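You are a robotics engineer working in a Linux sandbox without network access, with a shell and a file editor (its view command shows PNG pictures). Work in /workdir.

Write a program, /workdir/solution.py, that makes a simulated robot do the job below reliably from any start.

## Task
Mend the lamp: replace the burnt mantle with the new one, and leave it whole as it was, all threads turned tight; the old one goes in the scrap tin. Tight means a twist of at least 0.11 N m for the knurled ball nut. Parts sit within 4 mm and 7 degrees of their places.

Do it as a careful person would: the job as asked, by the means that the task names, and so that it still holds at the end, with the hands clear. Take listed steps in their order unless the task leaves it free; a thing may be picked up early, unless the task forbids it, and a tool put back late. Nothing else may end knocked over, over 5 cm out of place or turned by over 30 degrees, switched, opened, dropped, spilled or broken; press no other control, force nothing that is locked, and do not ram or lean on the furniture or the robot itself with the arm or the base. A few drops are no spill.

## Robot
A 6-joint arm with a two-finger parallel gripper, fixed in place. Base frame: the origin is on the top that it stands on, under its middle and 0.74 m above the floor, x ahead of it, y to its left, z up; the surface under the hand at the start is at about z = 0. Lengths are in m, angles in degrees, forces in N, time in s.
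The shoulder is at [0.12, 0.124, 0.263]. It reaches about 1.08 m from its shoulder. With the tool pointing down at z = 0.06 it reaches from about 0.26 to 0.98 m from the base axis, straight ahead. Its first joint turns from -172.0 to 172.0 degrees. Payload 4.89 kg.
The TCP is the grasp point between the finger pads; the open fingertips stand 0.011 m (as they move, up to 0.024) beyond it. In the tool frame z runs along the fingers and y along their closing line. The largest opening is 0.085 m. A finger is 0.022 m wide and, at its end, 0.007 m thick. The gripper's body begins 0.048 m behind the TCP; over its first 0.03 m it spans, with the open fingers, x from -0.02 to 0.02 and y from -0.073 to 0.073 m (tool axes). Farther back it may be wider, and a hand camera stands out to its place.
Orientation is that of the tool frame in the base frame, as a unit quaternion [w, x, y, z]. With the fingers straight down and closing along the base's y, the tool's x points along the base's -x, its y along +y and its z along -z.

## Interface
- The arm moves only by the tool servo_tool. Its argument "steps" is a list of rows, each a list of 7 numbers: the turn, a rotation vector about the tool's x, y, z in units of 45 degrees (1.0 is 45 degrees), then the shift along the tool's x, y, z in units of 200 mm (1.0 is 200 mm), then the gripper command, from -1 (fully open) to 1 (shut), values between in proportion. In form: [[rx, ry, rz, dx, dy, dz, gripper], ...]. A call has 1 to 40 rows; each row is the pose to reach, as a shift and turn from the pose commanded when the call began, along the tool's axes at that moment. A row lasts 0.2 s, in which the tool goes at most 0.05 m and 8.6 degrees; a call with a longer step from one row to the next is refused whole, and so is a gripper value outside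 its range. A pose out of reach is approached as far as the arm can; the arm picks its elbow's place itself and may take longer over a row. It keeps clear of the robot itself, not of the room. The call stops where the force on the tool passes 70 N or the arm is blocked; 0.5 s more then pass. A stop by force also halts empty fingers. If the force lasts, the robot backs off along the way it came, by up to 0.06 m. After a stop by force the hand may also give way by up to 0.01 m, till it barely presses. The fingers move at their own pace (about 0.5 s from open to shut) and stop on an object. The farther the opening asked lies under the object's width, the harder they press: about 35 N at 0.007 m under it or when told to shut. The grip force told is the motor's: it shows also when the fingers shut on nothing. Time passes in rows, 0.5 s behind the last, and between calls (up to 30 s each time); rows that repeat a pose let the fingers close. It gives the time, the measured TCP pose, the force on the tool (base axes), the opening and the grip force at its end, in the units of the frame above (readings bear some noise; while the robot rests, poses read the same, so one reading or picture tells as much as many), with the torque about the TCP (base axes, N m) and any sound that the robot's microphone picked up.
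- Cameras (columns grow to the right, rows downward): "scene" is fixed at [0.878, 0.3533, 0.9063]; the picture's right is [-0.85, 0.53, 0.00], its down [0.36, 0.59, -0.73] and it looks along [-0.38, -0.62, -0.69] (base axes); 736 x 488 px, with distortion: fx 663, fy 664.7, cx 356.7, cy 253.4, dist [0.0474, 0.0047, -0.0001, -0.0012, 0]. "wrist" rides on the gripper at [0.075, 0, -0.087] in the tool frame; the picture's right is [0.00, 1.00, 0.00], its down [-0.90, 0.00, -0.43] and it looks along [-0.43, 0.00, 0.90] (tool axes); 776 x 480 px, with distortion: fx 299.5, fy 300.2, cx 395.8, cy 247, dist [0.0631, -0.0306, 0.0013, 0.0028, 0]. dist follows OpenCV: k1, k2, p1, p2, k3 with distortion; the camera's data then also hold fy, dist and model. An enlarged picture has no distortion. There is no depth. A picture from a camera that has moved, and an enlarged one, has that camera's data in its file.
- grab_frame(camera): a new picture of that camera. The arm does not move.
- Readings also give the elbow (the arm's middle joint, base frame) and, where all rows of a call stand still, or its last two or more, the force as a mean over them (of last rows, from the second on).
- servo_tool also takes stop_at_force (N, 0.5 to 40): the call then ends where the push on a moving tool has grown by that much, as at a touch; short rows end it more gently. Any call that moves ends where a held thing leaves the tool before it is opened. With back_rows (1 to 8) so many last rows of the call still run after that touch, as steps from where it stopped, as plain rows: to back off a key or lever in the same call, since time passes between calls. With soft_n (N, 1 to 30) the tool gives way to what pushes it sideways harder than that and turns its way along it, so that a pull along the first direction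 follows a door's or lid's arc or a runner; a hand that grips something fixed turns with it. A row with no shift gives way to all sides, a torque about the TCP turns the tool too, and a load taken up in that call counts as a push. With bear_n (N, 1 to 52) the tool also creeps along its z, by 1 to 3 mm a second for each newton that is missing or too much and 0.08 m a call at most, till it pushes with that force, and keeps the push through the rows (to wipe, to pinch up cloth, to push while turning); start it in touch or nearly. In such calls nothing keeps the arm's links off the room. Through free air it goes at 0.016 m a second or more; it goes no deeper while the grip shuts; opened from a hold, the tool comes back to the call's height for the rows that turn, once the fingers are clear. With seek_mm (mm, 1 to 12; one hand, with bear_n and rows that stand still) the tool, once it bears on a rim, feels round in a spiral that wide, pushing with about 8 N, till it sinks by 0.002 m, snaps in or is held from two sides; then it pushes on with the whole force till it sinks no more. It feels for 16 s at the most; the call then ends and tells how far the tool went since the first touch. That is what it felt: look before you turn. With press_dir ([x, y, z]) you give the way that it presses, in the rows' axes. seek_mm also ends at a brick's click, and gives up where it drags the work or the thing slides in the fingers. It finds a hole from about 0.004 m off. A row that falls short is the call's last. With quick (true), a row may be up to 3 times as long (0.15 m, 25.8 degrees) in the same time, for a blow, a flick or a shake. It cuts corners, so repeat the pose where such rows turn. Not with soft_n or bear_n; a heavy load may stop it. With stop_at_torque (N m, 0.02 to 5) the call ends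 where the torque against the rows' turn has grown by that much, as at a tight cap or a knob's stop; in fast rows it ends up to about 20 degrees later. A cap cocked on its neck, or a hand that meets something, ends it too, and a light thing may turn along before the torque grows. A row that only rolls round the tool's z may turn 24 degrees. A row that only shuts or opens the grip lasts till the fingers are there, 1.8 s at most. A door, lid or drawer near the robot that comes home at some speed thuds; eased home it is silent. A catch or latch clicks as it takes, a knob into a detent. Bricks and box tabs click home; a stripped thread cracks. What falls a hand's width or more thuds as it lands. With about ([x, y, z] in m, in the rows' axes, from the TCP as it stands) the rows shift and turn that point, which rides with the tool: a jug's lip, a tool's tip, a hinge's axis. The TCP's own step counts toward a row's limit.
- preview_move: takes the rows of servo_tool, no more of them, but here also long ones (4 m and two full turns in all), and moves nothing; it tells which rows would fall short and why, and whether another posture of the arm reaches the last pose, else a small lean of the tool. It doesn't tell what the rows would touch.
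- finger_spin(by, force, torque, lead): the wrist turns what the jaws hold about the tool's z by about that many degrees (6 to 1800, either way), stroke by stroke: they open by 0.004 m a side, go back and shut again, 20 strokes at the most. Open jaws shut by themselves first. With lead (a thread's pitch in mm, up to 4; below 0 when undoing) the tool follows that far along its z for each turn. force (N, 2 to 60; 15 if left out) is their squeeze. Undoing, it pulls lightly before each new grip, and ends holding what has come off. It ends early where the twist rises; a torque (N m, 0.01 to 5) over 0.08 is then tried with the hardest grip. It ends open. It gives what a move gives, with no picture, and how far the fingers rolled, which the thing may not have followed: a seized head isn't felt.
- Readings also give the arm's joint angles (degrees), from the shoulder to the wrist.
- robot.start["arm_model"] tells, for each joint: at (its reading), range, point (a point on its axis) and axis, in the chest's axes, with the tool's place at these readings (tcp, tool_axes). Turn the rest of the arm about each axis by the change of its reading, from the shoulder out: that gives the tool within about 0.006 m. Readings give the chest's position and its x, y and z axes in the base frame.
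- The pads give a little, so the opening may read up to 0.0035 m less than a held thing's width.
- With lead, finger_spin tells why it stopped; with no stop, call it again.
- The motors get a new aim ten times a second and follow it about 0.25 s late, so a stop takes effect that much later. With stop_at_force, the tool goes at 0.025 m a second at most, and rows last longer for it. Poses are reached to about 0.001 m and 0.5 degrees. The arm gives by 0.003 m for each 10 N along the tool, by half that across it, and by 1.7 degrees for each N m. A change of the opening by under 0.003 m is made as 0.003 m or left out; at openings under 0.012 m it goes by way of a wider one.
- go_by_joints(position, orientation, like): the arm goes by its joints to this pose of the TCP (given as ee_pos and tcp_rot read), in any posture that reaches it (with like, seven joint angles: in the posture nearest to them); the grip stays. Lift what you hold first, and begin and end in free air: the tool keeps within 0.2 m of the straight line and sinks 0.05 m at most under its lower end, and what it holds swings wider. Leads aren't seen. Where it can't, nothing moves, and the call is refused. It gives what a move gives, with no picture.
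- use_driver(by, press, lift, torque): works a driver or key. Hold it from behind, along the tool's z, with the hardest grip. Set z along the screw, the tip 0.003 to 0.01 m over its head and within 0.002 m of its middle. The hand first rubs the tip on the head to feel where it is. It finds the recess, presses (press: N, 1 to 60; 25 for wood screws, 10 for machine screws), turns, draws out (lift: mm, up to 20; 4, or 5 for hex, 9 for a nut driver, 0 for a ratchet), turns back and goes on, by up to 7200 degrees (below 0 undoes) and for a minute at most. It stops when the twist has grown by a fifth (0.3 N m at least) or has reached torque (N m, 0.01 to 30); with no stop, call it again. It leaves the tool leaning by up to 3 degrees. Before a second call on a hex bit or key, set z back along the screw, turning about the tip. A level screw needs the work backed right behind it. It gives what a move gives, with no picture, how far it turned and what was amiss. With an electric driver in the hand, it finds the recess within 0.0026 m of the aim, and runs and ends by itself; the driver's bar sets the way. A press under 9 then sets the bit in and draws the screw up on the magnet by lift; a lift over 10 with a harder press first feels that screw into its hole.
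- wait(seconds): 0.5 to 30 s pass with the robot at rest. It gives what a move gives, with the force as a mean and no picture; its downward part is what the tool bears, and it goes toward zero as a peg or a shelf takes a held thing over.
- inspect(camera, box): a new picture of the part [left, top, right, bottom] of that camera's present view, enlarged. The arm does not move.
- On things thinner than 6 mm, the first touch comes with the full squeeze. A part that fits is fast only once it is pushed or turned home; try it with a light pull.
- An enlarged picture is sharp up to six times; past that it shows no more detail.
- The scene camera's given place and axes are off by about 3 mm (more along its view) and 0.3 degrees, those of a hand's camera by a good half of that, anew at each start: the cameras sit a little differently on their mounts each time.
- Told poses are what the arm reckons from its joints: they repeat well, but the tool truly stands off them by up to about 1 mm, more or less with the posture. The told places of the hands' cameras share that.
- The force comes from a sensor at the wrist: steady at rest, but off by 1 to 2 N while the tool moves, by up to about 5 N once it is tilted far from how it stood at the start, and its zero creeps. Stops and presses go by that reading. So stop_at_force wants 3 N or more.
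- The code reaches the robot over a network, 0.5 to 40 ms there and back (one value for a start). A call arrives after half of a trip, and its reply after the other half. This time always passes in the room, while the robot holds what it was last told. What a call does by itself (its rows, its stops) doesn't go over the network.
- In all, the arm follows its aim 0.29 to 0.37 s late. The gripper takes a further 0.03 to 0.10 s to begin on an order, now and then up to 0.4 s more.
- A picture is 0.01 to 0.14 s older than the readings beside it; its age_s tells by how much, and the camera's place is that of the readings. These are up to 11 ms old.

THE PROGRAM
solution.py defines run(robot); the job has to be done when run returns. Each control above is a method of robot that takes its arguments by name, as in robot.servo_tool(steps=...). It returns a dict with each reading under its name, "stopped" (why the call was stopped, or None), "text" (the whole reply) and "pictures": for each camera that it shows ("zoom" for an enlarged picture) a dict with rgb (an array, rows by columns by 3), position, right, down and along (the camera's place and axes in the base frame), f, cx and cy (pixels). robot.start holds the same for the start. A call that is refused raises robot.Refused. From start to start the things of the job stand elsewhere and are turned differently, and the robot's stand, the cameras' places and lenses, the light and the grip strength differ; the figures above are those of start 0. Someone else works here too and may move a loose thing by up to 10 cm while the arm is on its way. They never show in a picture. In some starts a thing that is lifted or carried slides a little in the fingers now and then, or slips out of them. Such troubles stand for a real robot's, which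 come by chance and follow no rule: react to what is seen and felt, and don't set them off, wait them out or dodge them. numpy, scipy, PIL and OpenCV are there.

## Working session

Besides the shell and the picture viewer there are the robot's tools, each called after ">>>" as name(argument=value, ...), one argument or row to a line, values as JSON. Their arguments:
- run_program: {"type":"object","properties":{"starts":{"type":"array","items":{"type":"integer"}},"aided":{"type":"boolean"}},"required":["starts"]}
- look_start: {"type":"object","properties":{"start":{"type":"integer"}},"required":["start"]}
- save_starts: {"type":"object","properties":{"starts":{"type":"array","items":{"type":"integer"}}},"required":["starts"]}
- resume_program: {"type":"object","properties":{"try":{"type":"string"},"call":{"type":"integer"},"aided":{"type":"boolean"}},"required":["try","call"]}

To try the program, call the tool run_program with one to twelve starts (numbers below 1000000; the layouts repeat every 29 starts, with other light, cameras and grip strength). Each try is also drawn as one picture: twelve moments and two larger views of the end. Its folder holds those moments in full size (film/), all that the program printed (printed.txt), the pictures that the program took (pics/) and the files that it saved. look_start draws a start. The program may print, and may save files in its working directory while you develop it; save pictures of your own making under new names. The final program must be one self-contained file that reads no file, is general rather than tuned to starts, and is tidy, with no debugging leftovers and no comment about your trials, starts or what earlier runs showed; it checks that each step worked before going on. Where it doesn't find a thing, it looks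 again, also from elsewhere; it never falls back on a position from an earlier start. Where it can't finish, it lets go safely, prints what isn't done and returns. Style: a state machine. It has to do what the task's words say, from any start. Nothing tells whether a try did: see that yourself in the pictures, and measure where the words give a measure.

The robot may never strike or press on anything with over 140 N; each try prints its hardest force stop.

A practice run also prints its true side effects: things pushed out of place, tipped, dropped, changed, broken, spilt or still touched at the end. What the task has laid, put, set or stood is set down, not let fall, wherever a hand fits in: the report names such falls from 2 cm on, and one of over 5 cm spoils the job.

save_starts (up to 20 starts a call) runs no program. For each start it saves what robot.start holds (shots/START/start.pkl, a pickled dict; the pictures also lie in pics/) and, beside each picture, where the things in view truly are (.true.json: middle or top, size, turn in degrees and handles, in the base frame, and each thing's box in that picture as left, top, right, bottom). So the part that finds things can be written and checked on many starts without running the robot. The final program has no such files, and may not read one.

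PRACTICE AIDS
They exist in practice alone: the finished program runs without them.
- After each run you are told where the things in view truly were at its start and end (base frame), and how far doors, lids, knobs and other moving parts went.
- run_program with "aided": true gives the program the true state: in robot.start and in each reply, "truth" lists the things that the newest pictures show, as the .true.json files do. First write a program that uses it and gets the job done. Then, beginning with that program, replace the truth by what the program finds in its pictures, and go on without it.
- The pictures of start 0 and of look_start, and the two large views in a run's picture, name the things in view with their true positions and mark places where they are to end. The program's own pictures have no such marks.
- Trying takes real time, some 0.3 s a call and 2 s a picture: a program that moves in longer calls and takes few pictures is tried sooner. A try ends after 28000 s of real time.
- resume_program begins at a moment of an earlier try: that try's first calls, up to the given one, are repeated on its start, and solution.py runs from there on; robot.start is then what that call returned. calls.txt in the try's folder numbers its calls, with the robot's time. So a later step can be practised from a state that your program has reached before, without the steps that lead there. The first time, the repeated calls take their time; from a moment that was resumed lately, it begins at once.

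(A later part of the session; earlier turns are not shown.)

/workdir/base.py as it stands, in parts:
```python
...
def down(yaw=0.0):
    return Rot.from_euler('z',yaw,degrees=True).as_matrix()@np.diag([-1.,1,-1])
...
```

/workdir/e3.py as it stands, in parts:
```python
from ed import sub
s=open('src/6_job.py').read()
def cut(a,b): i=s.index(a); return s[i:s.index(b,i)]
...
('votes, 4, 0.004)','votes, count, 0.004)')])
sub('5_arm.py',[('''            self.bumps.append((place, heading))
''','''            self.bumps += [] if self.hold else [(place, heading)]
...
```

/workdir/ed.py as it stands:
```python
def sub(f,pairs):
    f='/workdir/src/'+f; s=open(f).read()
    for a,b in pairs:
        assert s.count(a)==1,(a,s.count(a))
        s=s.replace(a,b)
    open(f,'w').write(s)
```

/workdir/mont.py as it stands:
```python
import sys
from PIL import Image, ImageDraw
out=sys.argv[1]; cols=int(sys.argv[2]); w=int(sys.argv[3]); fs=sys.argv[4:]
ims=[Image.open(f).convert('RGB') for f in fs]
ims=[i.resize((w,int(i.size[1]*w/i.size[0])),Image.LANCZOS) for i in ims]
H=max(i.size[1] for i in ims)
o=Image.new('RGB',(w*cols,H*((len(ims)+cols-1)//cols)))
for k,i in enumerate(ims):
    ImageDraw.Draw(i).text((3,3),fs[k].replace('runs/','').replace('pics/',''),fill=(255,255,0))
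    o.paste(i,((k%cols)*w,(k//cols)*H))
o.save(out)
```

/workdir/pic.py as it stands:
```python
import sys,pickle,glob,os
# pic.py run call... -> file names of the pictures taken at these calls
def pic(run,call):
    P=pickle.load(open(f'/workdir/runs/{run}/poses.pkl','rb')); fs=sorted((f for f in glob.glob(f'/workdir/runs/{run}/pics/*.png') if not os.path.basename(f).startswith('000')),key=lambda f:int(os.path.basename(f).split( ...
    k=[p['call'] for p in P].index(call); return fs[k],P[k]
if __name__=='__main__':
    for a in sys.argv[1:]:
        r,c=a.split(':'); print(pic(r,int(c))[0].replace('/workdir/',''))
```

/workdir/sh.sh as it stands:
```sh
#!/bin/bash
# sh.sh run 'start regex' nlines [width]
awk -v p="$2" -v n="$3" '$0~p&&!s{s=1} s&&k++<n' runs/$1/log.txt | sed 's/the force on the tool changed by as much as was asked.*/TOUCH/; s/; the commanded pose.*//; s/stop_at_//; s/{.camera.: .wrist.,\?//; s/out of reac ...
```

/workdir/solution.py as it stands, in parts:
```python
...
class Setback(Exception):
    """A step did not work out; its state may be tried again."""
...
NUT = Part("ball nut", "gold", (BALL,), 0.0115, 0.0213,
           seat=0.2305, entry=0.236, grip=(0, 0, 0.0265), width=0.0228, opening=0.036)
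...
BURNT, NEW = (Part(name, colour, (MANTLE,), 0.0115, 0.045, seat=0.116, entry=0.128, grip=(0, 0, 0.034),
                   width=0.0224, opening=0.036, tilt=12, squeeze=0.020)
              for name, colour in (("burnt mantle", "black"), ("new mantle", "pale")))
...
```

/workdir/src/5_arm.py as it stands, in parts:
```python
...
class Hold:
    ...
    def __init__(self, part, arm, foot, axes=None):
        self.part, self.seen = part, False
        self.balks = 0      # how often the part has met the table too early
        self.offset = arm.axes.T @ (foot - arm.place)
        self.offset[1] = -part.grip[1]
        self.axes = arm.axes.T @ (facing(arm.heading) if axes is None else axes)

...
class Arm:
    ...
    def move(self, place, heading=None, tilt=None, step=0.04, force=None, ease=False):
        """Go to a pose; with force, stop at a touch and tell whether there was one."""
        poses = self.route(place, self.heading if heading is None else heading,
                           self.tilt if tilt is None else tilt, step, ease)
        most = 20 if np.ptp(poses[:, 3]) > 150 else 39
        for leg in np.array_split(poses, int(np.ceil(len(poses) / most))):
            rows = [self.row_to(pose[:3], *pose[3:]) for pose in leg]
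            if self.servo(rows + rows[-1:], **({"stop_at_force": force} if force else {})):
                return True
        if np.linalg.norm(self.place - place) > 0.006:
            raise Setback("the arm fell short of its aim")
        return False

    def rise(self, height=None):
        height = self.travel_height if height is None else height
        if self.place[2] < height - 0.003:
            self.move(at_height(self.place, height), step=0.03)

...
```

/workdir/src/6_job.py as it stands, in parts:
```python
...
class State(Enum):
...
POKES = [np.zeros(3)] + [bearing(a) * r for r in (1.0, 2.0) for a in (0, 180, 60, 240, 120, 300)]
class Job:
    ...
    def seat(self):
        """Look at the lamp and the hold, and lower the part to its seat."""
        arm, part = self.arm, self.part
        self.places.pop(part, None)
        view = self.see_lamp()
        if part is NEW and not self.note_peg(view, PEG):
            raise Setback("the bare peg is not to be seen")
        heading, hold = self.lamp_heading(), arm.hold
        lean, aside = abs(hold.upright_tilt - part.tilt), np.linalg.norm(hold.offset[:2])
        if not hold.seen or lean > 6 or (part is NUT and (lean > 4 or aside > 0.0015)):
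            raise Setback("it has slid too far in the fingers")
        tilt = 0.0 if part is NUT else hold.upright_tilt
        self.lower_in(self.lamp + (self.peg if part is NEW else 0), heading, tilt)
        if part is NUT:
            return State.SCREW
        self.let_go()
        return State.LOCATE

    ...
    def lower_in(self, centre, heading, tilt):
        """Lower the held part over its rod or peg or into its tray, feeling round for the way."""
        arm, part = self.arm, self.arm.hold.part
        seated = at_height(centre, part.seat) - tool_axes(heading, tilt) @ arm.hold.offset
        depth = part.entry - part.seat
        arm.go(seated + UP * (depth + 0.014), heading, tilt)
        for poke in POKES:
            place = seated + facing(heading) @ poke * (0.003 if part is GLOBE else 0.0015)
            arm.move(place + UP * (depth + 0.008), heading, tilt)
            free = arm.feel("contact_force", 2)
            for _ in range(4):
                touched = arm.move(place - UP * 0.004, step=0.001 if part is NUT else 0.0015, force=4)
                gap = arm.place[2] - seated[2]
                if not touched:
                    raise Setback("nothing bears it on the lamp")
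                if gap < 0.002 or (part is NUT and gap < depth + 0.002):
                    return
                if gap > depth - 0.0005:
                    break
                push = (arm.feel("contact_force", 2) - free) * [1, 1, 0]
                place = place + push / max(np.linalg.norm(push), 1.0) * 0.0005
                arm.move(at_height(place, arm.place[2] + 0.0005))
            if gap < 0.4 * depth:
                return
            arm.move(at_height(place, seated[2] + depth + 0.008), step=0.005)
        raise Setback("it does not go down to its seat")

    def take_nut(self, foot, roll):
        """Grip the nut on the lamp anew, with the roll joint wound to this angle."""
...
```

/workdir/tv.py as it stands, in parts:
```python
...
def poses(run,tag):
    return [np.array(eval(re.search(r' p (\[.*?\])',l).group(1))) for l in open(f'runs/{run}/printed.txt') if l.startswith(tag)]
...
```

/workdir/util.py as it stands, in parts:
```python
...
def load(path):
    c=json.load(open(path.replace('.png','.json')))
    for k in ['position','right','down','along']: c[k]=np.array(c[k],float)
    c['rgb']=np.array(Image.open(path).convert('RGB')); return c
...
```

```bash
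cd /workdir; ./sh.sh 016_start50 '== park globe' 12 260; grep -n "mount" runs/016_start50/log.txt runs/016_start45/log.txt | cut -c1-260
```

```text
== park globe call 113 t 250.3 wall 812
 parking globe [194.2, 379.7, 0.0] -172 room 0.070
   #114 t 253.0 n 11  [223.3, 393.2, 386.1] j6 -128.9 F [0.7, 2.0, -2.1] Tz -0.08 w 0.0059 31.8 OOR: row 9 (row 9: the arm would meet the robot's body; short by 0.031 m and 0.0 degrees)
!!  Setback('the arm fell short of its aim')
== recover globe call 114 t 253.0 wall 845
== park globe call 114 t 253.0 wall 845
 parking globe [334.2, 539.7, 0.0] -232 room 0.052
   #115 t 255.7 n 9  [292.3, 512.5, 386.3] j6 -59.4 F [1.0, -0.5, -0.5] Tz 0.02 w 0.0059 31.7
   #116 t 267.4 n 19 {'force': 6} [293.7, 513.3, 117.1] j6 -59.1 F [0.9, -0.2, 0.3] Tz 0.0 w 0.0059 32.0
   #117 t 268.5 n 2  [292.8, 513.7, 116.4] j6 -59.0 F [1.0, -0.1, 0.4] Tz -0.01 w 0.0059 31.9
   #118 t 272.0 n 17 {'force': 3} [293.1, 512.7, 91.8] j6 -59.0 F [0.9, 0.0, 2.3] Tz -0.03 w 0.0059 32.4 stopped in row 15: TOUCH
   #119 t 273.3 n 2  [293.1, 512.7, 91.8] j6 -59.1 F [1.2, -0.7, 2.0] Tz -0.01 w 0.02 0.1
runs/016_start50/log.txt:28: mount [0.1, 0.9, 1.0] [-0.25, 0.08, -0.49] lamp [334.2, 719.7, 0.0] ('T', [0.334, 0.719, 0.118], -100.0, 0, [0.0, 0.236]) Wall(azimuth=np.float64(0.0), distance=np.float64(0.6741643391189712)) {'new mantle': [224.2, 527.2, 0.0], 's
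runs/016_start50/log.txt:520:   #327 t 661.6 n 36 {'stop_at_torque': 0.07} [334.4, 720.2, 257.4] j6 -80.2 F [0.2, 0.2, 0.8] Tz -0.1 w 0.0229 32.8 stopped in row 11: the torque grew by the amount asked; the commanded pose is now the measured one
runs/016_start45/log.txt:28: mount [2.4, -2.1, 0.5] [0.14, -0.28, -0.63] lamp [593.1, -232.3, 0.0] ('T', [0.593, -0.232, 0.118], -177.0, 0, [0.0, 0.236]) Wall(azimuth=np.float64(-90.0), distance=np.float64(0.622318364103641)) {'new mantle': [749.0, -90.2, 0.0]
runs/016_start45/log.txt:733:   #529 t 891.5 n 36 {'stop_at_torque': 0.07} [593.6, -231.8, 257.6] j6 -81.9 F [-0.6, -0.2, 0.7] Tz -0.19 w 0.0228 20.3 stopped in row 11: the torque grew by the amount asked; the commanded pose is now the measured one
```

```bash
cd /workdir; python - <<'E'
from ed import sub
sub('5_arm.py',[("""        self.balks = 0      # how often the part has met the table too early
""","""        self.balks = 0      # how often the part has met the table too early
        self.misses = 0     # how often it has not gone down to its seat
""")])
sub('6_job.py',[("""        self.lower_in(self.lamp + (self.peg if part is NEW else 0), heading, tilt)
""","""        if not self.lower_in(self.lamp + (self.peg if part is NEW else 0), heading, tilt):
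            hold.misses += 1
            if hold.misses == 3:
                raise Setback("it does not go down to its seat")
            arm.rise()
            return State.SEAT
"""),
("""        \"\"\"Lower the held part over its rod or peg or into its tray, feeling round for the way.\"\"\"
""","""        \"\"\"Lower the held part over its rod or peg or into its tray; tells whether it went down.

        After each miss it feels round for the way more widely.
        \"\"\"
"""),
("""        for poke in POKES:
""","""        for poke in POKES[:1 + 6 * arm.hold.misses]:
"""),
("""(part is NUT and gap < depth + 0.002):
                    return
""","""(part is NUT and gap < depth + 0.002):
                    return True
"""),
("""            if gap < 0.4 * depth:
                return
""","""            if gap < 0.4 * depth:
                return True
"""),
("""        raise Setback("it does not go down to its seat")

    def take_nut""","""        return False

    def take_nut""")])
E
for f in runs/016_*/log.txt; do awk '/^== /{if(st~/seat/)printf "%s:%d ",p,n; st=$2;p=$3;n=0} /force.: 4}/{n++} END{print ""}' $f; done; ./mk.sh dbg; cat exp_slip.py >> solution.py
```

```text
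new:1 globe:1 hood:4 rain:1 ball:1 
new:1 globe:1 hood:1 rain:1 ball:1 
new:2 globe:1 hood:1 rain:1 ball:1 
new:1 globe:1 hood:1 rain:1 ball:1 
new:1 globe:1 hood:1 rain:1 ball:1 
new:1 globe:1 hood:1 rain:3 ball:1 
new:1 globe:1 hood:1 rain:1 ball:1 
new:1 globe:1 hood:1 rain:0 rain:1 ball:1 
new:1 globe:35 globe:1 hood:1 rain:1 ball:1 
new:1 globe:4 hood:1 rain:1 ball:1 
new:1 globe:1 hood:1 rain:1 ball:1 
new:1 globe:1 hood:1 rain:1 ball:1 
1584 solution.py
```

>>> run_program(
  starts=[15,16,17,18,23,24,31,32],
  aided=true,
)

```text
start 15: the program ran to its end; ended at 898 s after 584 calls; force stops 0; side effects: camp lantern globe broken; picture: runs/017_start15/film.png
truly, at the start (base frame, m): camp lamp base middle [0.512, -0.257, 0.118], turned 135.0 degrees; white mantle middle [0.528, -0.274, 0.139], turned 135.0 degrees; new mantle middle [0.299, -0.216, 0.023], turned 150.0 degrees; glass globe middle [0.512, -0.257, 0.143], turned 135.0 degrees; lamp hood middle [0.512, -0.257, 0.198], turned 135.0 degrees; rain cover middle [0.512, -0.257, 0.222], turned 135.0 degrees; knurled ball nut middle [0.512, -0.257, 0.242], turned 135.0 degrees; burnt mantle middle [0.495, -0.24, 0.139], turned 135.0 degrees; mantle scrap top [0.704, -0.227, 0.004], turned 144.0 degrees
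truly, at the end (base frame, m): camp lamp base middle [0.512, -0.257, 0.118], turned 135.0 degrees; white mantle middle [0.528, -0.274, 0.139], turned 135.0 degrees; new mantle middle [0.299, -0.216, 0.023], turned 150.0 degrees; lamp hood middle [0.752, -0.016, 0.017], turned 130.0 degrees; rain cover middle [0.592, 0.043, 0.008], turned 129.0 degrees; knurled ball nut middle [0.495, -0.077, 0.011], turned -63.0 degrees; burnt mantle middle [0.495, -0.24, 0.139], turned 135.0 degrees; mantle scrap top [0.711, -0.218, 0.004], turned 149.0 degrees; scrap tin middle [0.711, -0.218, 0.011], turned 149.0 degrees
DROP ball nut over [491.5, -57.6, 0.0] ends [0.495, -0.077, 0.011] moved 0.020 tilt 0
PARK, ball nut: it left the fingers
The ball nut is set aside.
The rain cover is set aside.
The hood is set aside.
DROP globe over [591.5, -457.6, 0.0] ends [0.878, -0.343, 0.051] moved 0.309 tilt 90
PARK, globe: it left the fingers
LOCATE, globe: it is nowhere to be seen
LOCATE, globe: it is nowhere to be seen
LOCATE, globe: it is nowhere to be seen
LOCATE, globe: it is nowhere to be seen
LOCATE, globe: it is nowhere to be seen
LOCATE, globe: it is nowhere to be seen
LOCATE, globe: it is nowhere to be seen
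LOCATE, globe: it is nowhere to be seen
LOCATE, globe: it is nowhere to be seen
LOCATE, globe: it is nowhere to be seen
LOCATE, globe: it is nowhere to be seen
LOCATE, globe: it is nowhere to be seen
LOCATE, globe: it is nowhere to be seen
Not done: the globe is not set aside.
Not done: the burnt mantle is not put in the scrap tin.
Not done: the new mantle is not fitted to the lamp.
Not done: the globe is not fitted to the lamp.
Not done: the hood is not fitted to the lamp.
Not done: the rain cover is not fitted to the lamp.
Not done: the ball nut is not fitted to the lamp.

start 16: the program ran to its end; ended at 1101 s after 671 calls; force stops 0; side effects: none; picture: runs/017_start16/film.png
truly, at the start (base frame, m): camp lamp base middle [0.593, -0.232, 0.118], turned -177.0 degrees; white mantle middle [0.617, -0.231, 0.139], turned -177.0 degrees; new mantle middle [0.749, -0.092, 0.023], turned -46.0 degrees; glass globe middle [0.593, -0.232, 0.143], turned -177.0 degrees; lamp hood middle [0.593, -0.232, 0.198], turned -177.0 degrees; rain cover middle [0.593, -0.232, 0.222], turned -177.0 degrees; knurled ball nut middle [0.593, -0.232, 0.242], turned -177.0 degrees; burnt mantle middle [0.569, -0.233, 0.139], turned -177.0 degrees; mantle scrap top [0.811, -0.233, 0.004], turned 152.0 degrees; camp lamp leaflet middle [0.216, -0.39, 0.133], turned 173.0 degrees
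truly, at the end (base frame, m): camp lamp base middle [0.593, -0.232, 0.118], turned -177.0 degrees; white mantle middle [0.617, -0.231, 0.139], turned -177.0 degrees; new mantle middle [0.57, -0.234, 0.139], turned 125.0 degrees; glass globe middle [0.593, -0.231, 0.143], turned -97.0 degrees; lamp hood middle [0.781, -0.37, 0.017], turned -109.0 degrees; rain cover middle [0.634, 0.047, 0.008], turned -176.0 degrees; knurled ball nut middle [0.522, -0.071, 0.011], turned -116.0 degrees; burnt mantle middle [0.811, -0.231, 0.027], turned -73.0 degrees; mantle scrap top [0.811, -0.233, 0.004], turned 152.0 degrees
DROP ball nut over [514.3, -52.5, 0.0] ends [0.522, -0.071, 0.011] moved 0.020 tilt 0
PARK, ball nut: it left the fingers
The ball nut is set aside.
The rain cover is set aside.
The hood is set aside.
DROP globe over [394.3, -172.5, 0.0] ends [0.389, -0.077, 0.051] moved 0.096 tilt 90
PARK, globe: it left the fingers
The globe is set aside.
DROP burnt mantle over [434.3, -152.5, 0.0] ends [0.445, -0.159, 0.023] moved 0.013 tilt 0
DISCARD, burnt mantle: it left the fingers
The burnt mantle is put in the scrap tin.
DROP new mantle over [414.3, -192.5, 0.0] ends [0.431, -0.188, 0.023] moved 0.017 tilt 0
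SEAT, new mantle: it left the fingers
The new mantle is fitted to the lamp.
The globe is fitted to the lamp.
PICK, hood: it left the fingers
SEAT, hood: it left the fingers
LOCATE, hood: it is nowhere to be seen
LOCATE, hood: it is nowhere to be seen
LOCATE, hood: it is nowhere to be seen
LOCATE, hood: it is nowhere to be seen
LOCATE, hood: it is nowhere to be seen
LOCATE, hood: it is nowhere to be seen
LOCATE, hood: it is nowhere to be seen
LOCATE, hood: it is nowhere to be seen
LOCATE, hood: it is nowhere to be seen
LOCATE, hood: it is nowhere to be seen
LOCATE, hood: it is nowhere to be seen
Not done: the hood is not fitted to the lamp.
Not done: the rain cover is not fitted to the lamp.
Not done: the ball nut is not fitted to the lamp.

start 17: the program ran to its end; ended at 935 s after 496 calls; force stops 0; side effects: none; picture: runs/017_start17/film.png
truly, at the start (base frame, m): camp lamp base middle [0.602, -0.307, 0.118], turned 126.0 degrees; white mantle middle [0.616, -0.326, 0.139], turned 126.0 degrees; new mantle middle [0.396, -0.352, 0.023], turned 125.0 degrees; glass globe middle [0.602, -0.307, 0.143], turned 126.0 degrees; lamp hood middle [0.602, -0.307, 0.198], turned 126.0 degrees; rain cover middle [0.602, -0.307, 0.222], turned 126.0 degrees; knurled ball nut middle [0.602, -0.307, 0.242], turned 126.0 degrees; burnt mantle middle [0.587, -0.287, 0.139], turned 126.0 degrees; mantle scrap top [0.863, -0.386, 0.004], turned 150.0 degrees
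truly, at the end (base frame, m): camp lamp base middle [0.602, -0.307, 0.118], turned 126.0 degrees; white mantle middle [0.616, -0.326, 0.139], turned 126.0 degrees; new mantle middle [0.587, -0.287, 0.139], turned 162.0 degrees; glass globe middle [0.602, -0.307, 0.143], turned 104.0 degrees; lamp hood middle [0.601, -0.306, 0.198], turned 129.0 degrees; rain cover middle [0.602, -0.307, 0.222], turned 124.0 degrees; knurled ball nut middle [0.602, -0.307, 0.242], turned 86.0 degrees; burnt mantle middle [0.867, -0.387, 0.027], turned 66.0 degrees; mantle scrap top [0.863, -0.386, 0.004], turned 150.0 degrees; scrap tin middle [0.863, -0.386, 0.011], turned 150.0 degrees
DROP ball nut over [441.4, -187.2, 0.0] ends [0.455, -0.195, 0.011] moved 0.016 tilt 0
PARK, ball nut: it left the fingers
The ball nut is set aside.
The rain cover is set aside.
The hood is set aside.
DROP globe over [521.4, -527.2, 0.0] ends [0.423, -0.404, 0.051] moved 0.158 tilt 90
PARK, globe: it left the fingers
The globe is set aside.
DROP burnt mantle over [481.4, 12.8, 0.0] ends [0.346, 0.05, 0.012] moved 0.140 tilt 90
DISCARD, burnt mantle: it left the fingers
The burnt mantle is put in the scrap tin.
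DROP new mantle over [401.4, -307.2, 0.0] ends [0.384, -0.314, 0.023] moved 0.019 tilt 0
SEAT, new mantle: it left the fingers
The new mantle is fitted to the lamp.
The globe is fitted to the lamp.
The hood is fitted to the lamp.
The rain cover is fitted to the lamp.
The ball nut is fitted to the lamp.
The lamp is mended and the burnt mantle is in the scrap tin.

start 18: the program ran to its end; ended at 1245 s after 594 calls; force stops 0; side effects: none; picture: runs/017_start18/film.png
truly, at the start (base frame, m): camp lamp base middle [0.643, -0.148, 0.118], turned -157.0 degrees; white mantle middle [0.665, -0.139, 0.139], turned -157.0 degrees; new mantle middle [0.301, -0.195, 0.023], turned 157.0 degrees; glass globe middle [0.643, -0.148, 0.143], turned -157.0 degrees; lamp hood middle [0.643, -0.148, 0.198], turned -157.0 degrees; rain cover middle [0.643, -0.148, 0.222], turned -157.0 degrees; knurled ball nut middle [0.643, -0.148, 0.242], turned -157.0 degrees; burnt mantle middle [0.621, -0.158, 0.139], turned -157.0 degrees; mantle scrap top [0.812, -0.353, 0.004], turned 161.0 degrees
truly, at the end (base frame, m): camp lamp base middle [0.643, -0.148, 0.118], turned -157.0 degrees; white mantle middle [0.665, -0.139, 0.139], turned -157.0 degrees; new mantle middle [0.62, -0.158, 0.139], turned -159.0 degrees; glass globe middle [0.643, -0.149, 0.143], turned -13.0 degrees; lamp hood middle [0.643, -0.148, 0.198], turned -158.0 degrees; rain cover middle [0.643, -0.148, 0.222], turned -159.0 degrees; knurled ball nut middle [0.643, -0.148, 0.242], turned 83.0 degrees; burnt mantle middle [0.812, -0.355, 0.027], turned 154.0 degrees; mantle scrap top [0.812, -0.353, 0.004], turned 161.0 degrees; scrap tin middle [0.812, -0.353, 0.011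], turned 161.0 degrees
DROP ball nut over [502.4, -287.9, 0.0] ends [0.517, -0.275, 0.011] moved 0.019 tilt 0
PARK, ball nut: it left the fingers
The ball nut is set aside.
The rain cover is set aside.
The hood is set aside.
DROP globe over [782.4, 32.1, 0.0] ends [0.558, -0.003, 0.047] moved 0.227 tilt 178
PARK, globe: it left the fingers
The globe is set aside.
DROP burnt mantle over [462.4, -167.9, 0.0] ends [0.469, -0.199, 0.011] moved 0.032 tilt 89
DISCARD, burnt mantle: it left the fingers
The burnt mantle is put in the scrap tin.
DROP new mantle over [442.4, -167.9, 0.0] ends [0.572, -0.314, 0.012] moved 0.195 tilt 90
SEAT, new mantle: it left the fingers
The new mantle is fitted to the lamp.
The globe is fitted to the lamp.
The hood is fitted to the lamp.
The rain cover is fitted to the lamp.
The ball nut is fitted to the lamp.
The lamp is mended and the burnt mantle is in the scrap tin.

start 23: the program ran to its end; ended at 513 s after 260 calls; force stops 0; side effects: none; picture: runs/017_start23/film.png
truly, at the start (base frame, m): camp lamp base middle [0.533, -0.355, 0.118], turned -135.0 degrees; white mantle middle [0.55, -0.338, 0.139], turned -135.0 degrees; new mantle middle [0.38, -0.292, 0.023], turned 22.0 degrees; glass globe middle [0.533, -0.355, 0.143], turned -135.0 degrees; lamp hood middle [0.533, -0.355, 0.198], turned -135.0 degrees; rain cover middle [0.533, -0.355, 0.222], turned -135.0 degrees; knurled ball nut middle [0.533, -0.355, 0.242], turned -135.0 degrees; burnt mantle middle [0.516, -0.372, 0.139], turned -135.0 degrees; mantle scrap top [0.79, -0.316, 0.004], turned -175.0 degrees
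truly, at the end (base frame, m): camp lamp base middle [0.533, -0.355, 0.118], turned -135.0 degrees; white mantle middle [0.55, -0.338, 0.139], turned -135.0 degrees; new mantle middle [0.38, -0.292, 0.023], turned 22.0 degrees; glass globe middle [0.415, -0.468, 0.051], turned 26.0 degrees; lamp hood middle [0.473, -0.034, 0.017], turned -135.0 degrees; rain cover middle [0.692, -0.075, 0.008], turned -135.0 degrees; knurled ball nut middle [0.568, -0.159, 0.011], turned -15.0 degrees; burnt mantle middle [0.516, -0.372, 0.139], turned -135.0 degrees; mantle scrap top [0.79, -0.316, 0.004], turned -175.0 degrees; camp lamp leaflet middle [0.146, -0.568, 0.133], turned 178.0 degrees
DROP ball nut over [573.3, -134.4, 0.0] ends [0.568, -0.159, 0.011] moved 0.025 tilt 0
PARK, ball nut: it left the fingers
The ball nut is set aside.
The rain cover is set aside.
The hood is set aside.
DROP globe over [473.3, -574.4, 0.0] ends [0.413, -0.469, 0.051] moved 0.121 tilt 90
PARK, globe: it left the fingers
RIGHT, globe: the arm fell short of its aim
RIGHT, globe: the arm fell short of its aim
RIGHT, globe: the arm fell short of its aim
RIGHT, globe: the arm fell short of its aim
RIGHT, globe: the arm fell short of its aim
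RIGHT, globe: the arm fell short of its aim
RIGHT, globe: the arm fell short of its aim
RIGHT, globe: the arm fell short of its aim
Not done: the globe is not set aside.
Not done: the burnt mantle is not put in the scrap tin.
Not done: the new mantle is not fitted to the lamp.
Not done: the globe is not fitted to the lamp.
Not done: the hood is not fitted to the lamp.
Not done: the rain cover is not fitted to the lamp.
Not done: the ball nut is not fitted to the lamp.

start 24: the program ran to its end; ended at 930 s after 587 calls; force stops 0; side effects: camp lantern globe broken; picture: runs/017_start24/film.png
truly, at the start (base frame, m): camp lamp base middle [0.683, -0.394, 0.118], turned 169.0 degrees; white mantle middle [0.706, -0.398, 0.139], turned 169.0 degrees; new mantle middle [0.529, -0.307, 0.023], turned -52.0 degrees; glass globe middle [0.683, -0.394, 0.143], turned 169.0 degrees; lamp hood middle [0.683, -0.394, 0.198], turned 169.0 degrees; rain cover middle [0.683, -0.394, 0.222], turned 169.0 degrees; knurled ball nut middle [0.683, -0.394, 0.242], turned 169.0 degrees; burnt mantle middle [0.659, -0.389, 0.139], turned 169.0 degrees; mantle scrap top [0.832, -0.178, 0.004], turned 159.0 degrees
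truly, at the end (base frame, m): camp lamp base middle [0.683, -0.394, 0.118], turned 169.0 degrees; white mantle middle [0.707, -0.398, 0.139], turned 169.0 degrees; new mantle middle [0.529, -0.307, 0.023], turned -52.0 degrees; lamp hood middle [0.363, -0.294, 0.017], turned 168.0 degrees; rain cover middle [0.583, -0.154, 0.008], turned 168.0 degrees; knurled ball nut middle [0.676, -0.28, 0.011], turned -23.0 degrees; burnt mantle middle [0.66, -0.389, 0.139], turned 169.0 degrees; mantle scrap top [0.832, -0.179, 0.004], turned 159.0 degrees
DROP ball nut over [643.1, -193.1, 0.0] ends [0.676, -0.28, 0.011] moved 0.093 tilt 0
PARK, ball nut: it left the fingers
The ball nut is set aside.
The rain cover is set aside.
The hood is set aside.
DROP globe over [703.1, -13.1, 0.0] ends [0.912, 0.046, 0.051] moved 0.217 tilt 90
PARK, globe: it left the fingers
LOCATE, globe: it is nowhere to be seen
LOCATE, globe: it is nowhere to be seen
LOCATE, globe: it is nowhere to be seen
LOCATE, globe: it is nowhere to be seen
LOCATE, globe: it is nowhere to be seen
LOCATE, globe: it is nowhere to be seen
LOCATE, globe: it is nowhere to be seen
LOCATE, globe: it is nowhere to be seen
LOCATE, globe: it is nowhere to be seen
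LOCATE, globe: it is nowhere to be seen
LOCATE, globe: it is nowhere to be seen
LOCATE, globe: it is nowhere to be seen
LOCATE, globe: it is nowhere to be seen
Not done: the globe is not set aside.
Not done: the burnt mantle is not put in the scrap tin.
Not done: the new mantle is not fitted to the lamp.
Not done: the globe is not fitted to the lamp.
Not done: the hood is not fitted to the lamp.
Not done: the rain cover is not fitted to the lamp.
Not done: the ball nut is not fitted to the lamp.

start 31: the program ran to its end; ended at 1291 s after 627 calls; force stops 0; side effects: none; picture: runs/017_start31/film.png
truly, at the start (base frame, m): camp lamp base middle [0.608, -0.268, 0.118], turned -122.0 degrees; white mantle middle [0.621, -0.247, 0.139], turned -122.0 degrees; new mantle middle [0.3, -0.254, 0.023], turned 53.0 degrees; glass globe middle [0.608, -0.268, 0.143], turned -122.0 degrees; lamp hood middle [0.608, -0.268, 0.198], turned -122.0 degrees; rain cover middle [0.608, -0.268, 0.222], turned -122.0 degrees; knurled ball nut middle [0.608, -0.268, 0.242], turned -122.0 degrees; burnt mantle middle [0.595, -0.288, 0.139], turned -122.0 degrees
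truly, at the end (base frame, m): camp lamp base middle [0.608, -0.267, 0.118], turned -122.0 degrees; white mantle middle [0.621, -0.247, 0.139], turned -122.0 degrees; new mantle middle [0.596, -0.287, 0.139], turned 48.0 degrees; glass globe middle [0.608, -0.267, 0.143], turned 125.0 degrees; lamp hood middle [0.608, -0.267, 0.198], turned -125.0 degrees; rain cover middle [0.609, -0.267, 0.222], turned -124.0 degrees; knurled ball nut middle [0.608, -0.267, 0.242], turned 87.0 degrees; burnt mantle middle [0.792, -0.408, 0.027], turned 75.0 degrees; mantle scrap top [0.795, -0.406, 0.004], turned 178.0 degrees; scrap tin middle [0.795, -0.406, 0.011], turned 178.0 degrees
DROP ball nut over [608.1, -47.1, 0.0] ends [0.609, -0.068, 0.011] moved 0.021 tilt 0
PARK, ball nut: it left the fingers
The ball nut is set aside.
The rain cover is set aside.
The hood is set aside.
DROP globe over [528.1, -487.1, 0.0] ends [0.619, -0.413, 0.051] moved 0.117 tilt 90
PARK, globe: it left the fingers
The globe is set aside.
DROP burnt mantle over [428.1, -247.1, 0.0] ends [0.596, -0.287, 0.139] moved 0.173 tilt 0
DISCARD, burnt mantle: it left the fingers
LOCATE, burnt mantle: the arm fell short of its aim
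The burnt mantle is put in the scrap tin.
DROP new mantle over [408.1, -287.1, 0.0] ends [0.3, -0.254, 0.023] moved 0.113 tilt 0
SEAT, new mantle: it left the fingers
PARK, new mantle: the arm fell short of its aim
PICK, new mantle: the jaws did not close on the new mantle
The new mantle is fitted to the lamp.
The globe is fitted to the lamp.
The hood is fitted to the lamp.
The rain cover is fitted to the lamp.
The ball nut is fitted to the lamp.
The lamp is mended and the burnt mantle is in the scrap tin.

start 32: the program ran to its end; ended at 371 s after 215 calls; force stops 0; side effects: none; picture: runs/017_start32/film.png
truly, at the start (base frame, m): camp lamp base middle [0.544, -0.336, 0.118], turned 137.0 degrees; white mantle middle [0.562, -0.352, 0.139], turned 137.0 degrees; new mantle middle [0.562, -0.126, 0.023], turned -42.0 degrees; glass globe middle [0.544, -0.336, 0.143], turned 137.0 degrees; lamp hood middle [0.544, -0.336, 0.198], turned 137.0 degrees; rain cover middle [0.544, -0.336, 0.222], turned 137.0 degrees; knurled ball nut middle [0.544, -0.336, 0.242], turned 137.0 degrees; burnt mantle middle [0.527, -0.319, 0.139], turned 137.0 degrees; mantle scrap top [0.703, -0.172, 0.004], turned -173.0 degrees; camp lamp leaflet middle [0.159, -0.42, 0.133], turned 165.0 degrees
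truly, at the end (base frame, m): camp lamp base middle [0.544, -0.336, 0.118], turned 137.0 degrees; white mantle middle [0.562, -0.352, 0.139], turned 137.0 degrees; new mantle middle [0.562, -0.126, 0.023], turned -42.0 degrees; glass globe middle [0.47, -0.433, 0.051], turned 152.0 degrees; lamp hood middle [0.684, 0.044, 0.017], turned 137.0 degrees; rain cover middle [0.484, 0.004, 0.008], turned 137.0 degrees; knurled ball nut middle [0.454, -0.193, 0.011], turned 143.0 degrees; burnt mantle middle [0.527, -0.319, 0.139], turned 137.0 degrees; mantle scrap top [0.703, -0.172, 0.004], turned -173.0 degrees; camp lamp leaflet middle [0.159, -0.42, 0.133], turned 165.0 degrees
DROP ball nut over [444.5, -176.4, 0.0] ends [0.454, -0.193, 0.011] moved 0.019 tilt 0
PARK, ball nut: it left the fingers
The ball nut is set aside.
The rain cover is set aside.
The hood is set aside.
DROP globe over [484.5, -556.4, 0.0] ends [0.478, -0.437, 0.051] moved 0.120 tilt 90
PARK, globe: it left the fingers
RIGHT, globe: something is in the hand's way
RIGHT, globe: something is in the hand's way
NUDGE, globe: the arm has no room to get at it
NUDGE, globe: the arm has no room to get at it
NUDGE, globe: the arm has no room to get at it
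NUDGE, globe: the arm has no room to get at it
NUDGE, globe: the arm has no room to get at it
Not done: the globe is not set aside.
Not done: the burnt mantle is not put in the scrap tin.
Not done: the new mantle is not fitted to the lamp.
Not done: the globe is not fitted to the lamp.
Not done: the hood is not fitted to the lamp.
Not done: the rain cover is not fitted to the lamp.
Not done: the ball nut is not fitted to the lamp.
```

```bash
cd /workdir; ./sh.sh 017_start16 '== pick hood call [3-9][0-9][0-9]' 90 200 | grep -E "^==|left the tool|recognise|on table|hold|!!" | head -30; python - <<'E'
import pickle,os
from pic import pic
P=pickle.load(open('/workdir/runs/017_start16/poses.pkl','rb'))
cs=[p['call'] for p in P if p['call']>0][-6:]
fs=[pic('017_start16',c)[0].replace('/workdir/','') for c in cs]; print(fs, P[-1]['truth']['lamp hood'])
os.system('python mont.py /tmp/m.png 3 520 '+' '.join(fs))
E
```

```text
== pick hood call 306 t 596.0 wall 621
   #314 t 608.4 n 11  [453.7, 127.3, 155.6] j6 26.0 F [-0.5, 0.4, -0.1] Tz 0.0 w 0.0 21.5 stopped in row 4: the held thing left the tool
!!  Setback('it left the fingers')
== recover hood call 314 t 608.4 wall 630
== locate hood call 316 t 611.9 wall 633
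 recognise hood guess [454.9, 128.3, 0.0] -> [456.2, 129.2, 0.0] None ('T', [0.453, 0.128, 0.017], -170.0, 0, [0.0, 0.033])
 recognise hood guess [456.2, 129.2, 0.0] -> [454.4, 128.4, 0.0] None ('T', [0.453, 0.128, 0.017], -170.0, 0, [0.0, 0.033])
 on table hood [454.4, 128.4, 0.0] ('T', [0.453, 0.128, 0.017], -170.0, 0, [0.0, 0.033])
== pick hood call 328 t 634.0 wall 661
== seat hood call 335 t 645.9 wall 672
 hold hood True off nominal [-0.2, -0.3, -11.3] lean [-0.9, 0.2] centre [688.7, -279.9, 300.5] ('T', [0.688, -0.28, 0.301], -171.0, 1, [0.283, 0.318])
   #342 t 653.6 n 4  [595.2, -233.8, 346.8] j6 -10.1 F [0.4, 0.2, 0.3] Tz 0.01 w 0.0 17.5 heard: thud stopped in row 4: the held thing left the tool
!!  Setback('it left the fingers')
== recover hood call 342 t 653.6 wall 684
== locate hood call 343 t 655.1 wall 686
 recognise hood guess [791.7, -373.9, 0.0] -> None None ('T', [0.781, -0.37, 0.017], -109.0, 180, [0.0, 0.033])
['runs/017_start16/pics/715_zoom.png', 'runs/017_start16/pics/719_wrist.png', 'runs/017_start16/pics/720_zoom.png', 'runs/017_start16/pics/723_wrist.png', 'runs/017_start16/pics/724_zoom.png', 'runs/017_start16/pics/725_zoom.png'] {'name': 'lamp hood', 'centre': [0.781, -0.37, 0.017], 'size': [0.144, 0.144, 0.033], 'yaw': -109.0, 'tilt': 180, 'foot_top_z': [0.0, 0.033]}
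```

View /tmp/m.png

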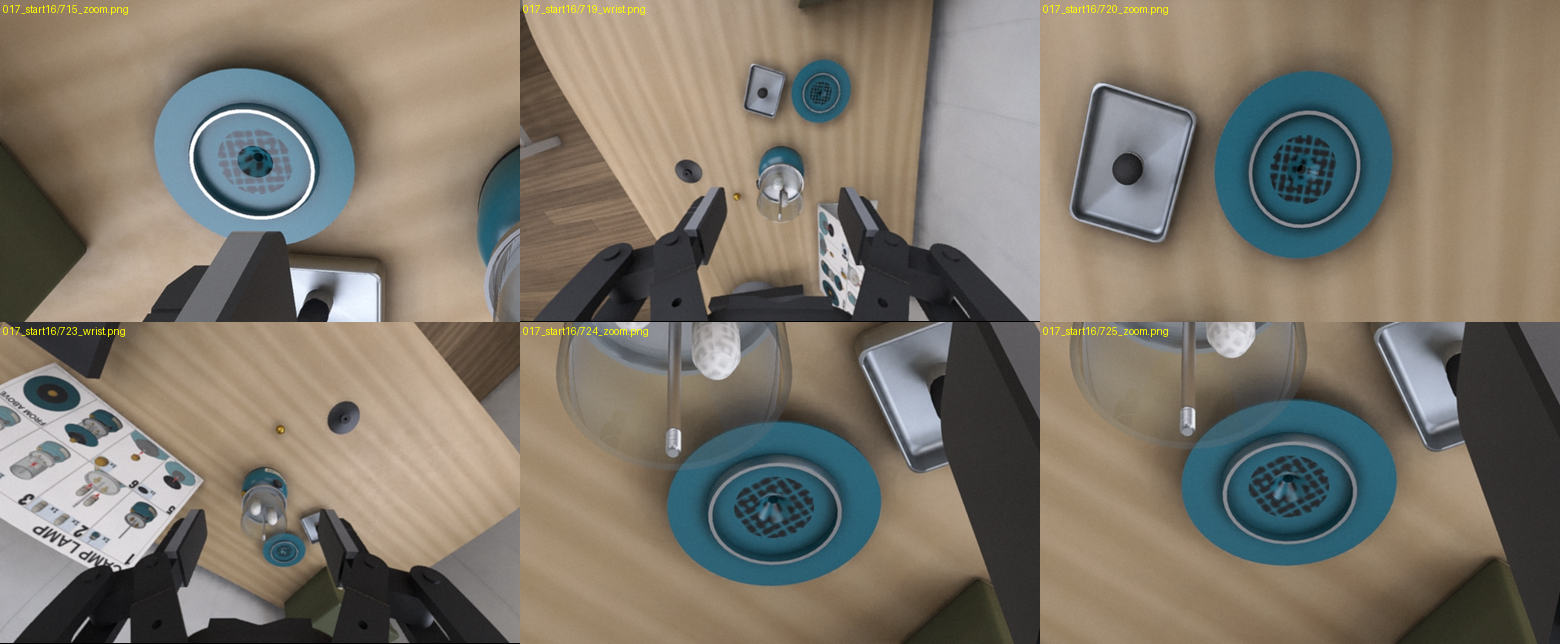

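```bash
cd /workdir; for r in 012_start4 012_start5 016_start44; do echo "-- $r"; grep -E "^== (pick|seat|park) (hood|rain)|hold (hood|rain)|left the tool|on table (hood|rain)|on lamp (hood|rain)|^!!" runs/$r/log.txt | sed 's/; the commanded pose.*//; s/centre.*//' | cut -c1-150 | awk 'NR>6' | uniq | head -24; done; ./sh.sh 017_start16 '== pick hood call 328' 20 130 | grep "#"
```

```text
-- 012_start4
!!  Setback('the arm fell short of its aim')
!!  Setback('it does not go down to its seat')
 on table hood [277.5, -230.0, 0.0] ('T', [0.277, -0.231, 0.017], 150.0, 0, [0.0, 0.033])
== pick hood call 345 t 640.5 wall 1002
== seat hood call 353 t 654.7 wall 1018
 hold hood True off nominal [-0.8, 0.3, -0.3] lean [0.5, -0.5] 
 hold hood True off nominal [-0.7, 0.1, -0.9] lean [0.2, -0.2] 
 hold hood True off nominal [-0.4, 0.4, -1.5] lean [0.4, -0.5] 
 hold hood True off nominal [-0.5, 0.1, -1.6] lean [0.5, -0.3] 
 hold hood True off nominal [-0.1, 0.1, -1.6] lean [0.2, -0.2] 
 hold hood True off nominal [0.1, 0.1, -1.9] lean [-0.2, -0.4] 
 hold hood True off nominal [-0.2, 0.1, -2.0] lean [0.2, -0.4] 
 hold hood True off nominal [-0.5, 0.1, -2.2] lean [0.7, -0.4] 
!!  Setback('the lamp is nowhere to be seen')
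== park hood call 384 t 704.3 wall 1114
 on table hood [477.4, -10.3, 0.0] ('T', [0.477, -0.011, 0.017], 136.0, 0, [0.0, 0.033])
== pick hood call 398 t 742.0 wall 1165
== seat hood call 405 t 754.0 wall 1178
 hold hood True off nominal [0.7, 0.4, -9.7] lean [0.3, -0.3] 
 hold hood True off nominal [0.7, -0.1, -9.7] lean [0.1, 0.1] 
 hold hood True off nominal [1.2, 0.3, -9.7] lean [-0.3, -0.2] 
 hold hood True off nominal [0.9, 0.1, -9.7] lean [-0.1, -0.2] 
 hold hood True off nominal [1.2, 0.3, -9.7] lean [-0.3, -0.2] 
 hold hood True off nominal [0.9, 0.2, -9.7] lean [-0.1, -0.2] 
-- 012_start5
 on table hood [263.3, -268.0, 0.0] ('T', [0.263, -0.268, 0.017], 148.0, 0, [0.0, 0.033])
== pick hood call 219 t 441.4 wall 691
!!  Setback('the jaws did not close on the hood')
 on table hood [323.3, -231.2, 0.0] ('T', [0.323, -0.231, 0.017], 146.0, 0, [0.0, 0.033])
== pick hood call 241 t 484.1 wall 737
== seat hood call 248 t 497.0 wall 751
 hold hood True off nominal [0.6, 0.2, -0.0] lean [0.1, -0.1] 
 hold hood True off nominal [0.5, 0.1, -0.1] lean [0.1, -0.1] 
 hold hood True off nominal [0.5, 0.0, -0.1] lean [0.1, 0.1] 
 hold hood True off nominal [0.3, 0.4, -0.2] lean [0.4, -0.5] 
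 hold hood True off nominal [0.6, 0.3, -0.1] lean [0.0, -0.2] 
 hold hood True off nominal [0.7, 0.3, -0.1] lean [-0.1, -0.3] 
 hold hood True off nominal [0.7, -0.0, -0.1] lean [0.1, 0.2] 
 hold hood True off nominal [0.5, 0.2, -0.1] lean [0.2, -0.3] 
!!  Setback('the lamp is nowhere to be seen')
== park hood call 278 t 534.5 wall 848
 on table hood [403.5, -47.0, 0.0] ('T', [0.404, -0.047, 0.017], -141.0, 0, [0.0, 0.033])
== pick hood call 292 t 571.4 wall 902
== seat hood call 299 t 583.6 wall 917
 hold hood True off nominal [0.5, 0.1, -5.0] lean [-0.9, 0.2] 
 hold hood True off nominal [0.6, 0.3, -5.1] lean [-1.0, -0.2] 
 hold hood True off nominal [0.5, 0.3, -9.6] lean [-0.8, -0.0] 
   #313 t 597.9 n 12  [633.2, -354.9, 362.2] j6 -52.1 F [-1.6, -0.3, 0.2] Tz 0.0 w 0.0 13.5 heard: thud stopped in row 5: the held thing left the tool
!!  Setback('it left the fingers')
-- 016_start44
 on table hood [752.8, -37.6, 0.0] ('T', [0.752, -0.038, 0.017], 105.0, 0, [0.0, 0.033])
== pick hood call 220 t 463.7 wall 1598
== seat hood call 228 t 477.6 wall 1626
 hold hood True off nominal [0.0, 0.1, -0.6] lean [-0.4, -0.4] 
 on lamp hood [511.9, -257.4, 180.9] ('T', [0.511, -0.257, 0.198], 135.0, 0, [0.181, 0.214])
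 on table rain cover [612.9, 42.3, 0.0] ('T', [0.611, 0.042, 0.008], 109.0, 0, [0.0, 0.017])
== pick rain cover call 254 t 532.8 wall 1753
== seat rain cover call 262 t 545.3 wall 1774
   #265 t 552.3 n 15  [521.2, -169.3, 326.5] j6 32.7 F [0.0, 0.3, 0.2] Tz 0.0 w 0.0 23.7 heard: thud stopped in row 14: the held thing left the tool
!!  Setback('it left the fingers')
 on table rain cover [720.0, -340.0, 0.0] ('T', [0.719, -0.34, 0.008], -46.0, 0, [0.0, 0.017])
== pick rain cover call 285 t 587.9 wall 1946
== seat rain cover call 292 t 599.2 wall 1965
 hold rain cover True off nominal [0.4, -0.1, -0.1] lean [-0.6, 0.1] 
 on lamp rain cover [511.9, -257.1, 214.5] ('T', [0.511, -0.257, 0.222], -161.0, 0, [0.214, 0.231])
   #330 t 635.6 n 3  [454.1, 127.5, 108.0] j6 26.3 F [0.5, 0.2, 0.1] Tz 0.02 w 0.07 0.2
   #331 t 639.1 n 6 {'force': 6} [454.3, 129.1, 40.4] j6 26.1 F [0.2, 0.5, 1.0] Tz 0.03 w 0.07 0.1
   #332 t 640.2 n 2  [454.9, 128.0, 40.4] j6 26.1 F [0.2, 0.4, 0.0] Tz 0.03 w 0.07 0.0
   #333 t 641.4 n 2  [454.8, 128.0, 40.3] j6 26.2 F [0.2, 0.3, 0.1] Tz 0.01 w 0.0516 28.8
   #334 t 643.1 n 5 {'force': 8} [454.6, 128.2, 50.8] j6 26.2 F [-0.1, 0.6, -0.8] Tz 0.0 w 0.0516 29.5
   #335 t 645.9 n 11  [453.8, 128.4, 334.8] j6 26.2 F [0.3, 0.3, -1.0] Tz 0.0 w 0.0512 28.6
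   #337 t 649.5 n 14  [690.1, -279.8, 335.3] j6 -8.7 F [-0.1, 0.7, -1.5] Tz 0.01 w 0.0512 28.5
   #338 t 650.6 n 2  [689.2, -279.9, 335.8] j6 -8.1 F [-0.2, 0.7, -0.7] Tz 0.0 w 0.0512 28.5
  #339 inspect  'box': [46, 0, 745, 432]} wall 681
```

```bash
cd /workdir; ./sh.sh 017_start23 '== right globe' 7 250; ./sh.sh 017_start32 '== right globe' 400 200 | grep -E "ways|force|!!" | head -9; grep -h " mount" runs/017_start{23,32}/log.txt | sed 's/.*Wall/Wall/' | cut -c1-90; ./sh.sh 017_start31 '== locate burnt mantle call 2' 200 230 | grep -B1 -E "fell short" | head -6; python mont.py /tmp/m.png 2 640 runs/017_start23/film/$(ls runs/017_start23/film | sed -n 9p) runs/017_start32/film/$(ls runs/017_start32/film | sed -n 9p); ls runs/017_start32/film
```

```text
== right globe call 139 t 277.3 wall 294
 ways [(90, 117, -52, '-1.000', ''), (90, -63, 52, '-0.016', '*'), (90, -63, -52, '-1.000', ''), (90, 117, 52, '-1.000', '')]
   #141 t 281.1 n 11  [424.4, -376.8, 310.0] j6 2.5 F [-4.7, -3.2, 2.8] Tz 0.63 w 0.02 0.1
   #142 t 291.1 n 18 {'force': 6} [423.9, -377.5, 78.6] j6 2.4 F [-5.4, -2.1, 3.1] Tz 0.66 w 0.02 0.0 OOR: row 16 (row 16: the arm would meet the robot's body; short by 0.006 m and 0.0 degrees)
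!!  Setback('the arm fell short of its aim')
== recover globe call 142 t 291.1 wall 300
   #143 t 293.6 n 9  [423.7, -376.3, 310.0] j6 2.4 F [-4.9, -1.5, 2.4] Tz 0.56 w 0.02 0.1
 ways [(90, 62, -52, '-0.030', '*'), (90, -118, 52, '-0.044', ''), (90, -118, -52, '-1.000', ''), (90, 62, 52, '-0.041', '')]
   #140 t 273.4 n 18 {'force': 6} [463.9, -343.7, 140.6] j6 -101.2 F [-1.1, 0.6, 2.3] Tz 0.11 w 0.02 0.0 stopped in row 13: TOUCH
!!  Setback("something is in the hand's way")
 ways [(90, 62, -52, '-0.030', ''), (90, -118, 52, '-0.045', ''), (90, -118, -52, '-1.000', ''), (90, 62, 52, '-0.024', '*')]
   #157 t 302.9 n 18 {'force': 6} [391.9, -478.6, 240.6] j6 -154.8 F [-0.1, 1.3, 1.3] Tz -0.09 w 0.02 0.1 stopped in row 6: TOUCH
!!  Setback("something is in the hand's way")
 ways [(90, 62, -52, '-0.030', ''), (90, -118, 52, '-0.044', ''), (90, -118, -52, '-1.000', ''), (90, 62, 52, '-0.024', '')]
!!  Setback('the arm has no room to get at it')
 ways [(90, 62, -52, '-0.030', ''), (90, -118, 52, '-0.045', ''), (90, -118, -52, '-1.000', ''), (90, 62, 52, '-0.024', '')]
Wall(azimuth=np.float64(-90.0), distance=np.float64(0.7744161028700985)) {'new mantle': [3
Wall(azimuth=np.float64(-90.0), distance=np.float64(0.7264439778254842)) {'new mantle': [5
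   #295 t 624.1 n 13  [71.9, -265.5, 326.5] j6 135.9 F [1.0, 0.6, 0.7] Tz 0.0 w 0.036 0.0 OOR: row 10 (row 10: the arm would meet the robot's body; short by 0.012 m and 6.0 degrees)
!!  Setback('the arm fell short of its aim')
00_0s.png
01_30s.png
02_55s.png
03_72s.png
04_96s.png
05_111s.png
06_139s.png
07_170s.png
08_218s.png
09_257s.png
10_321s.png
11_371s.png
```

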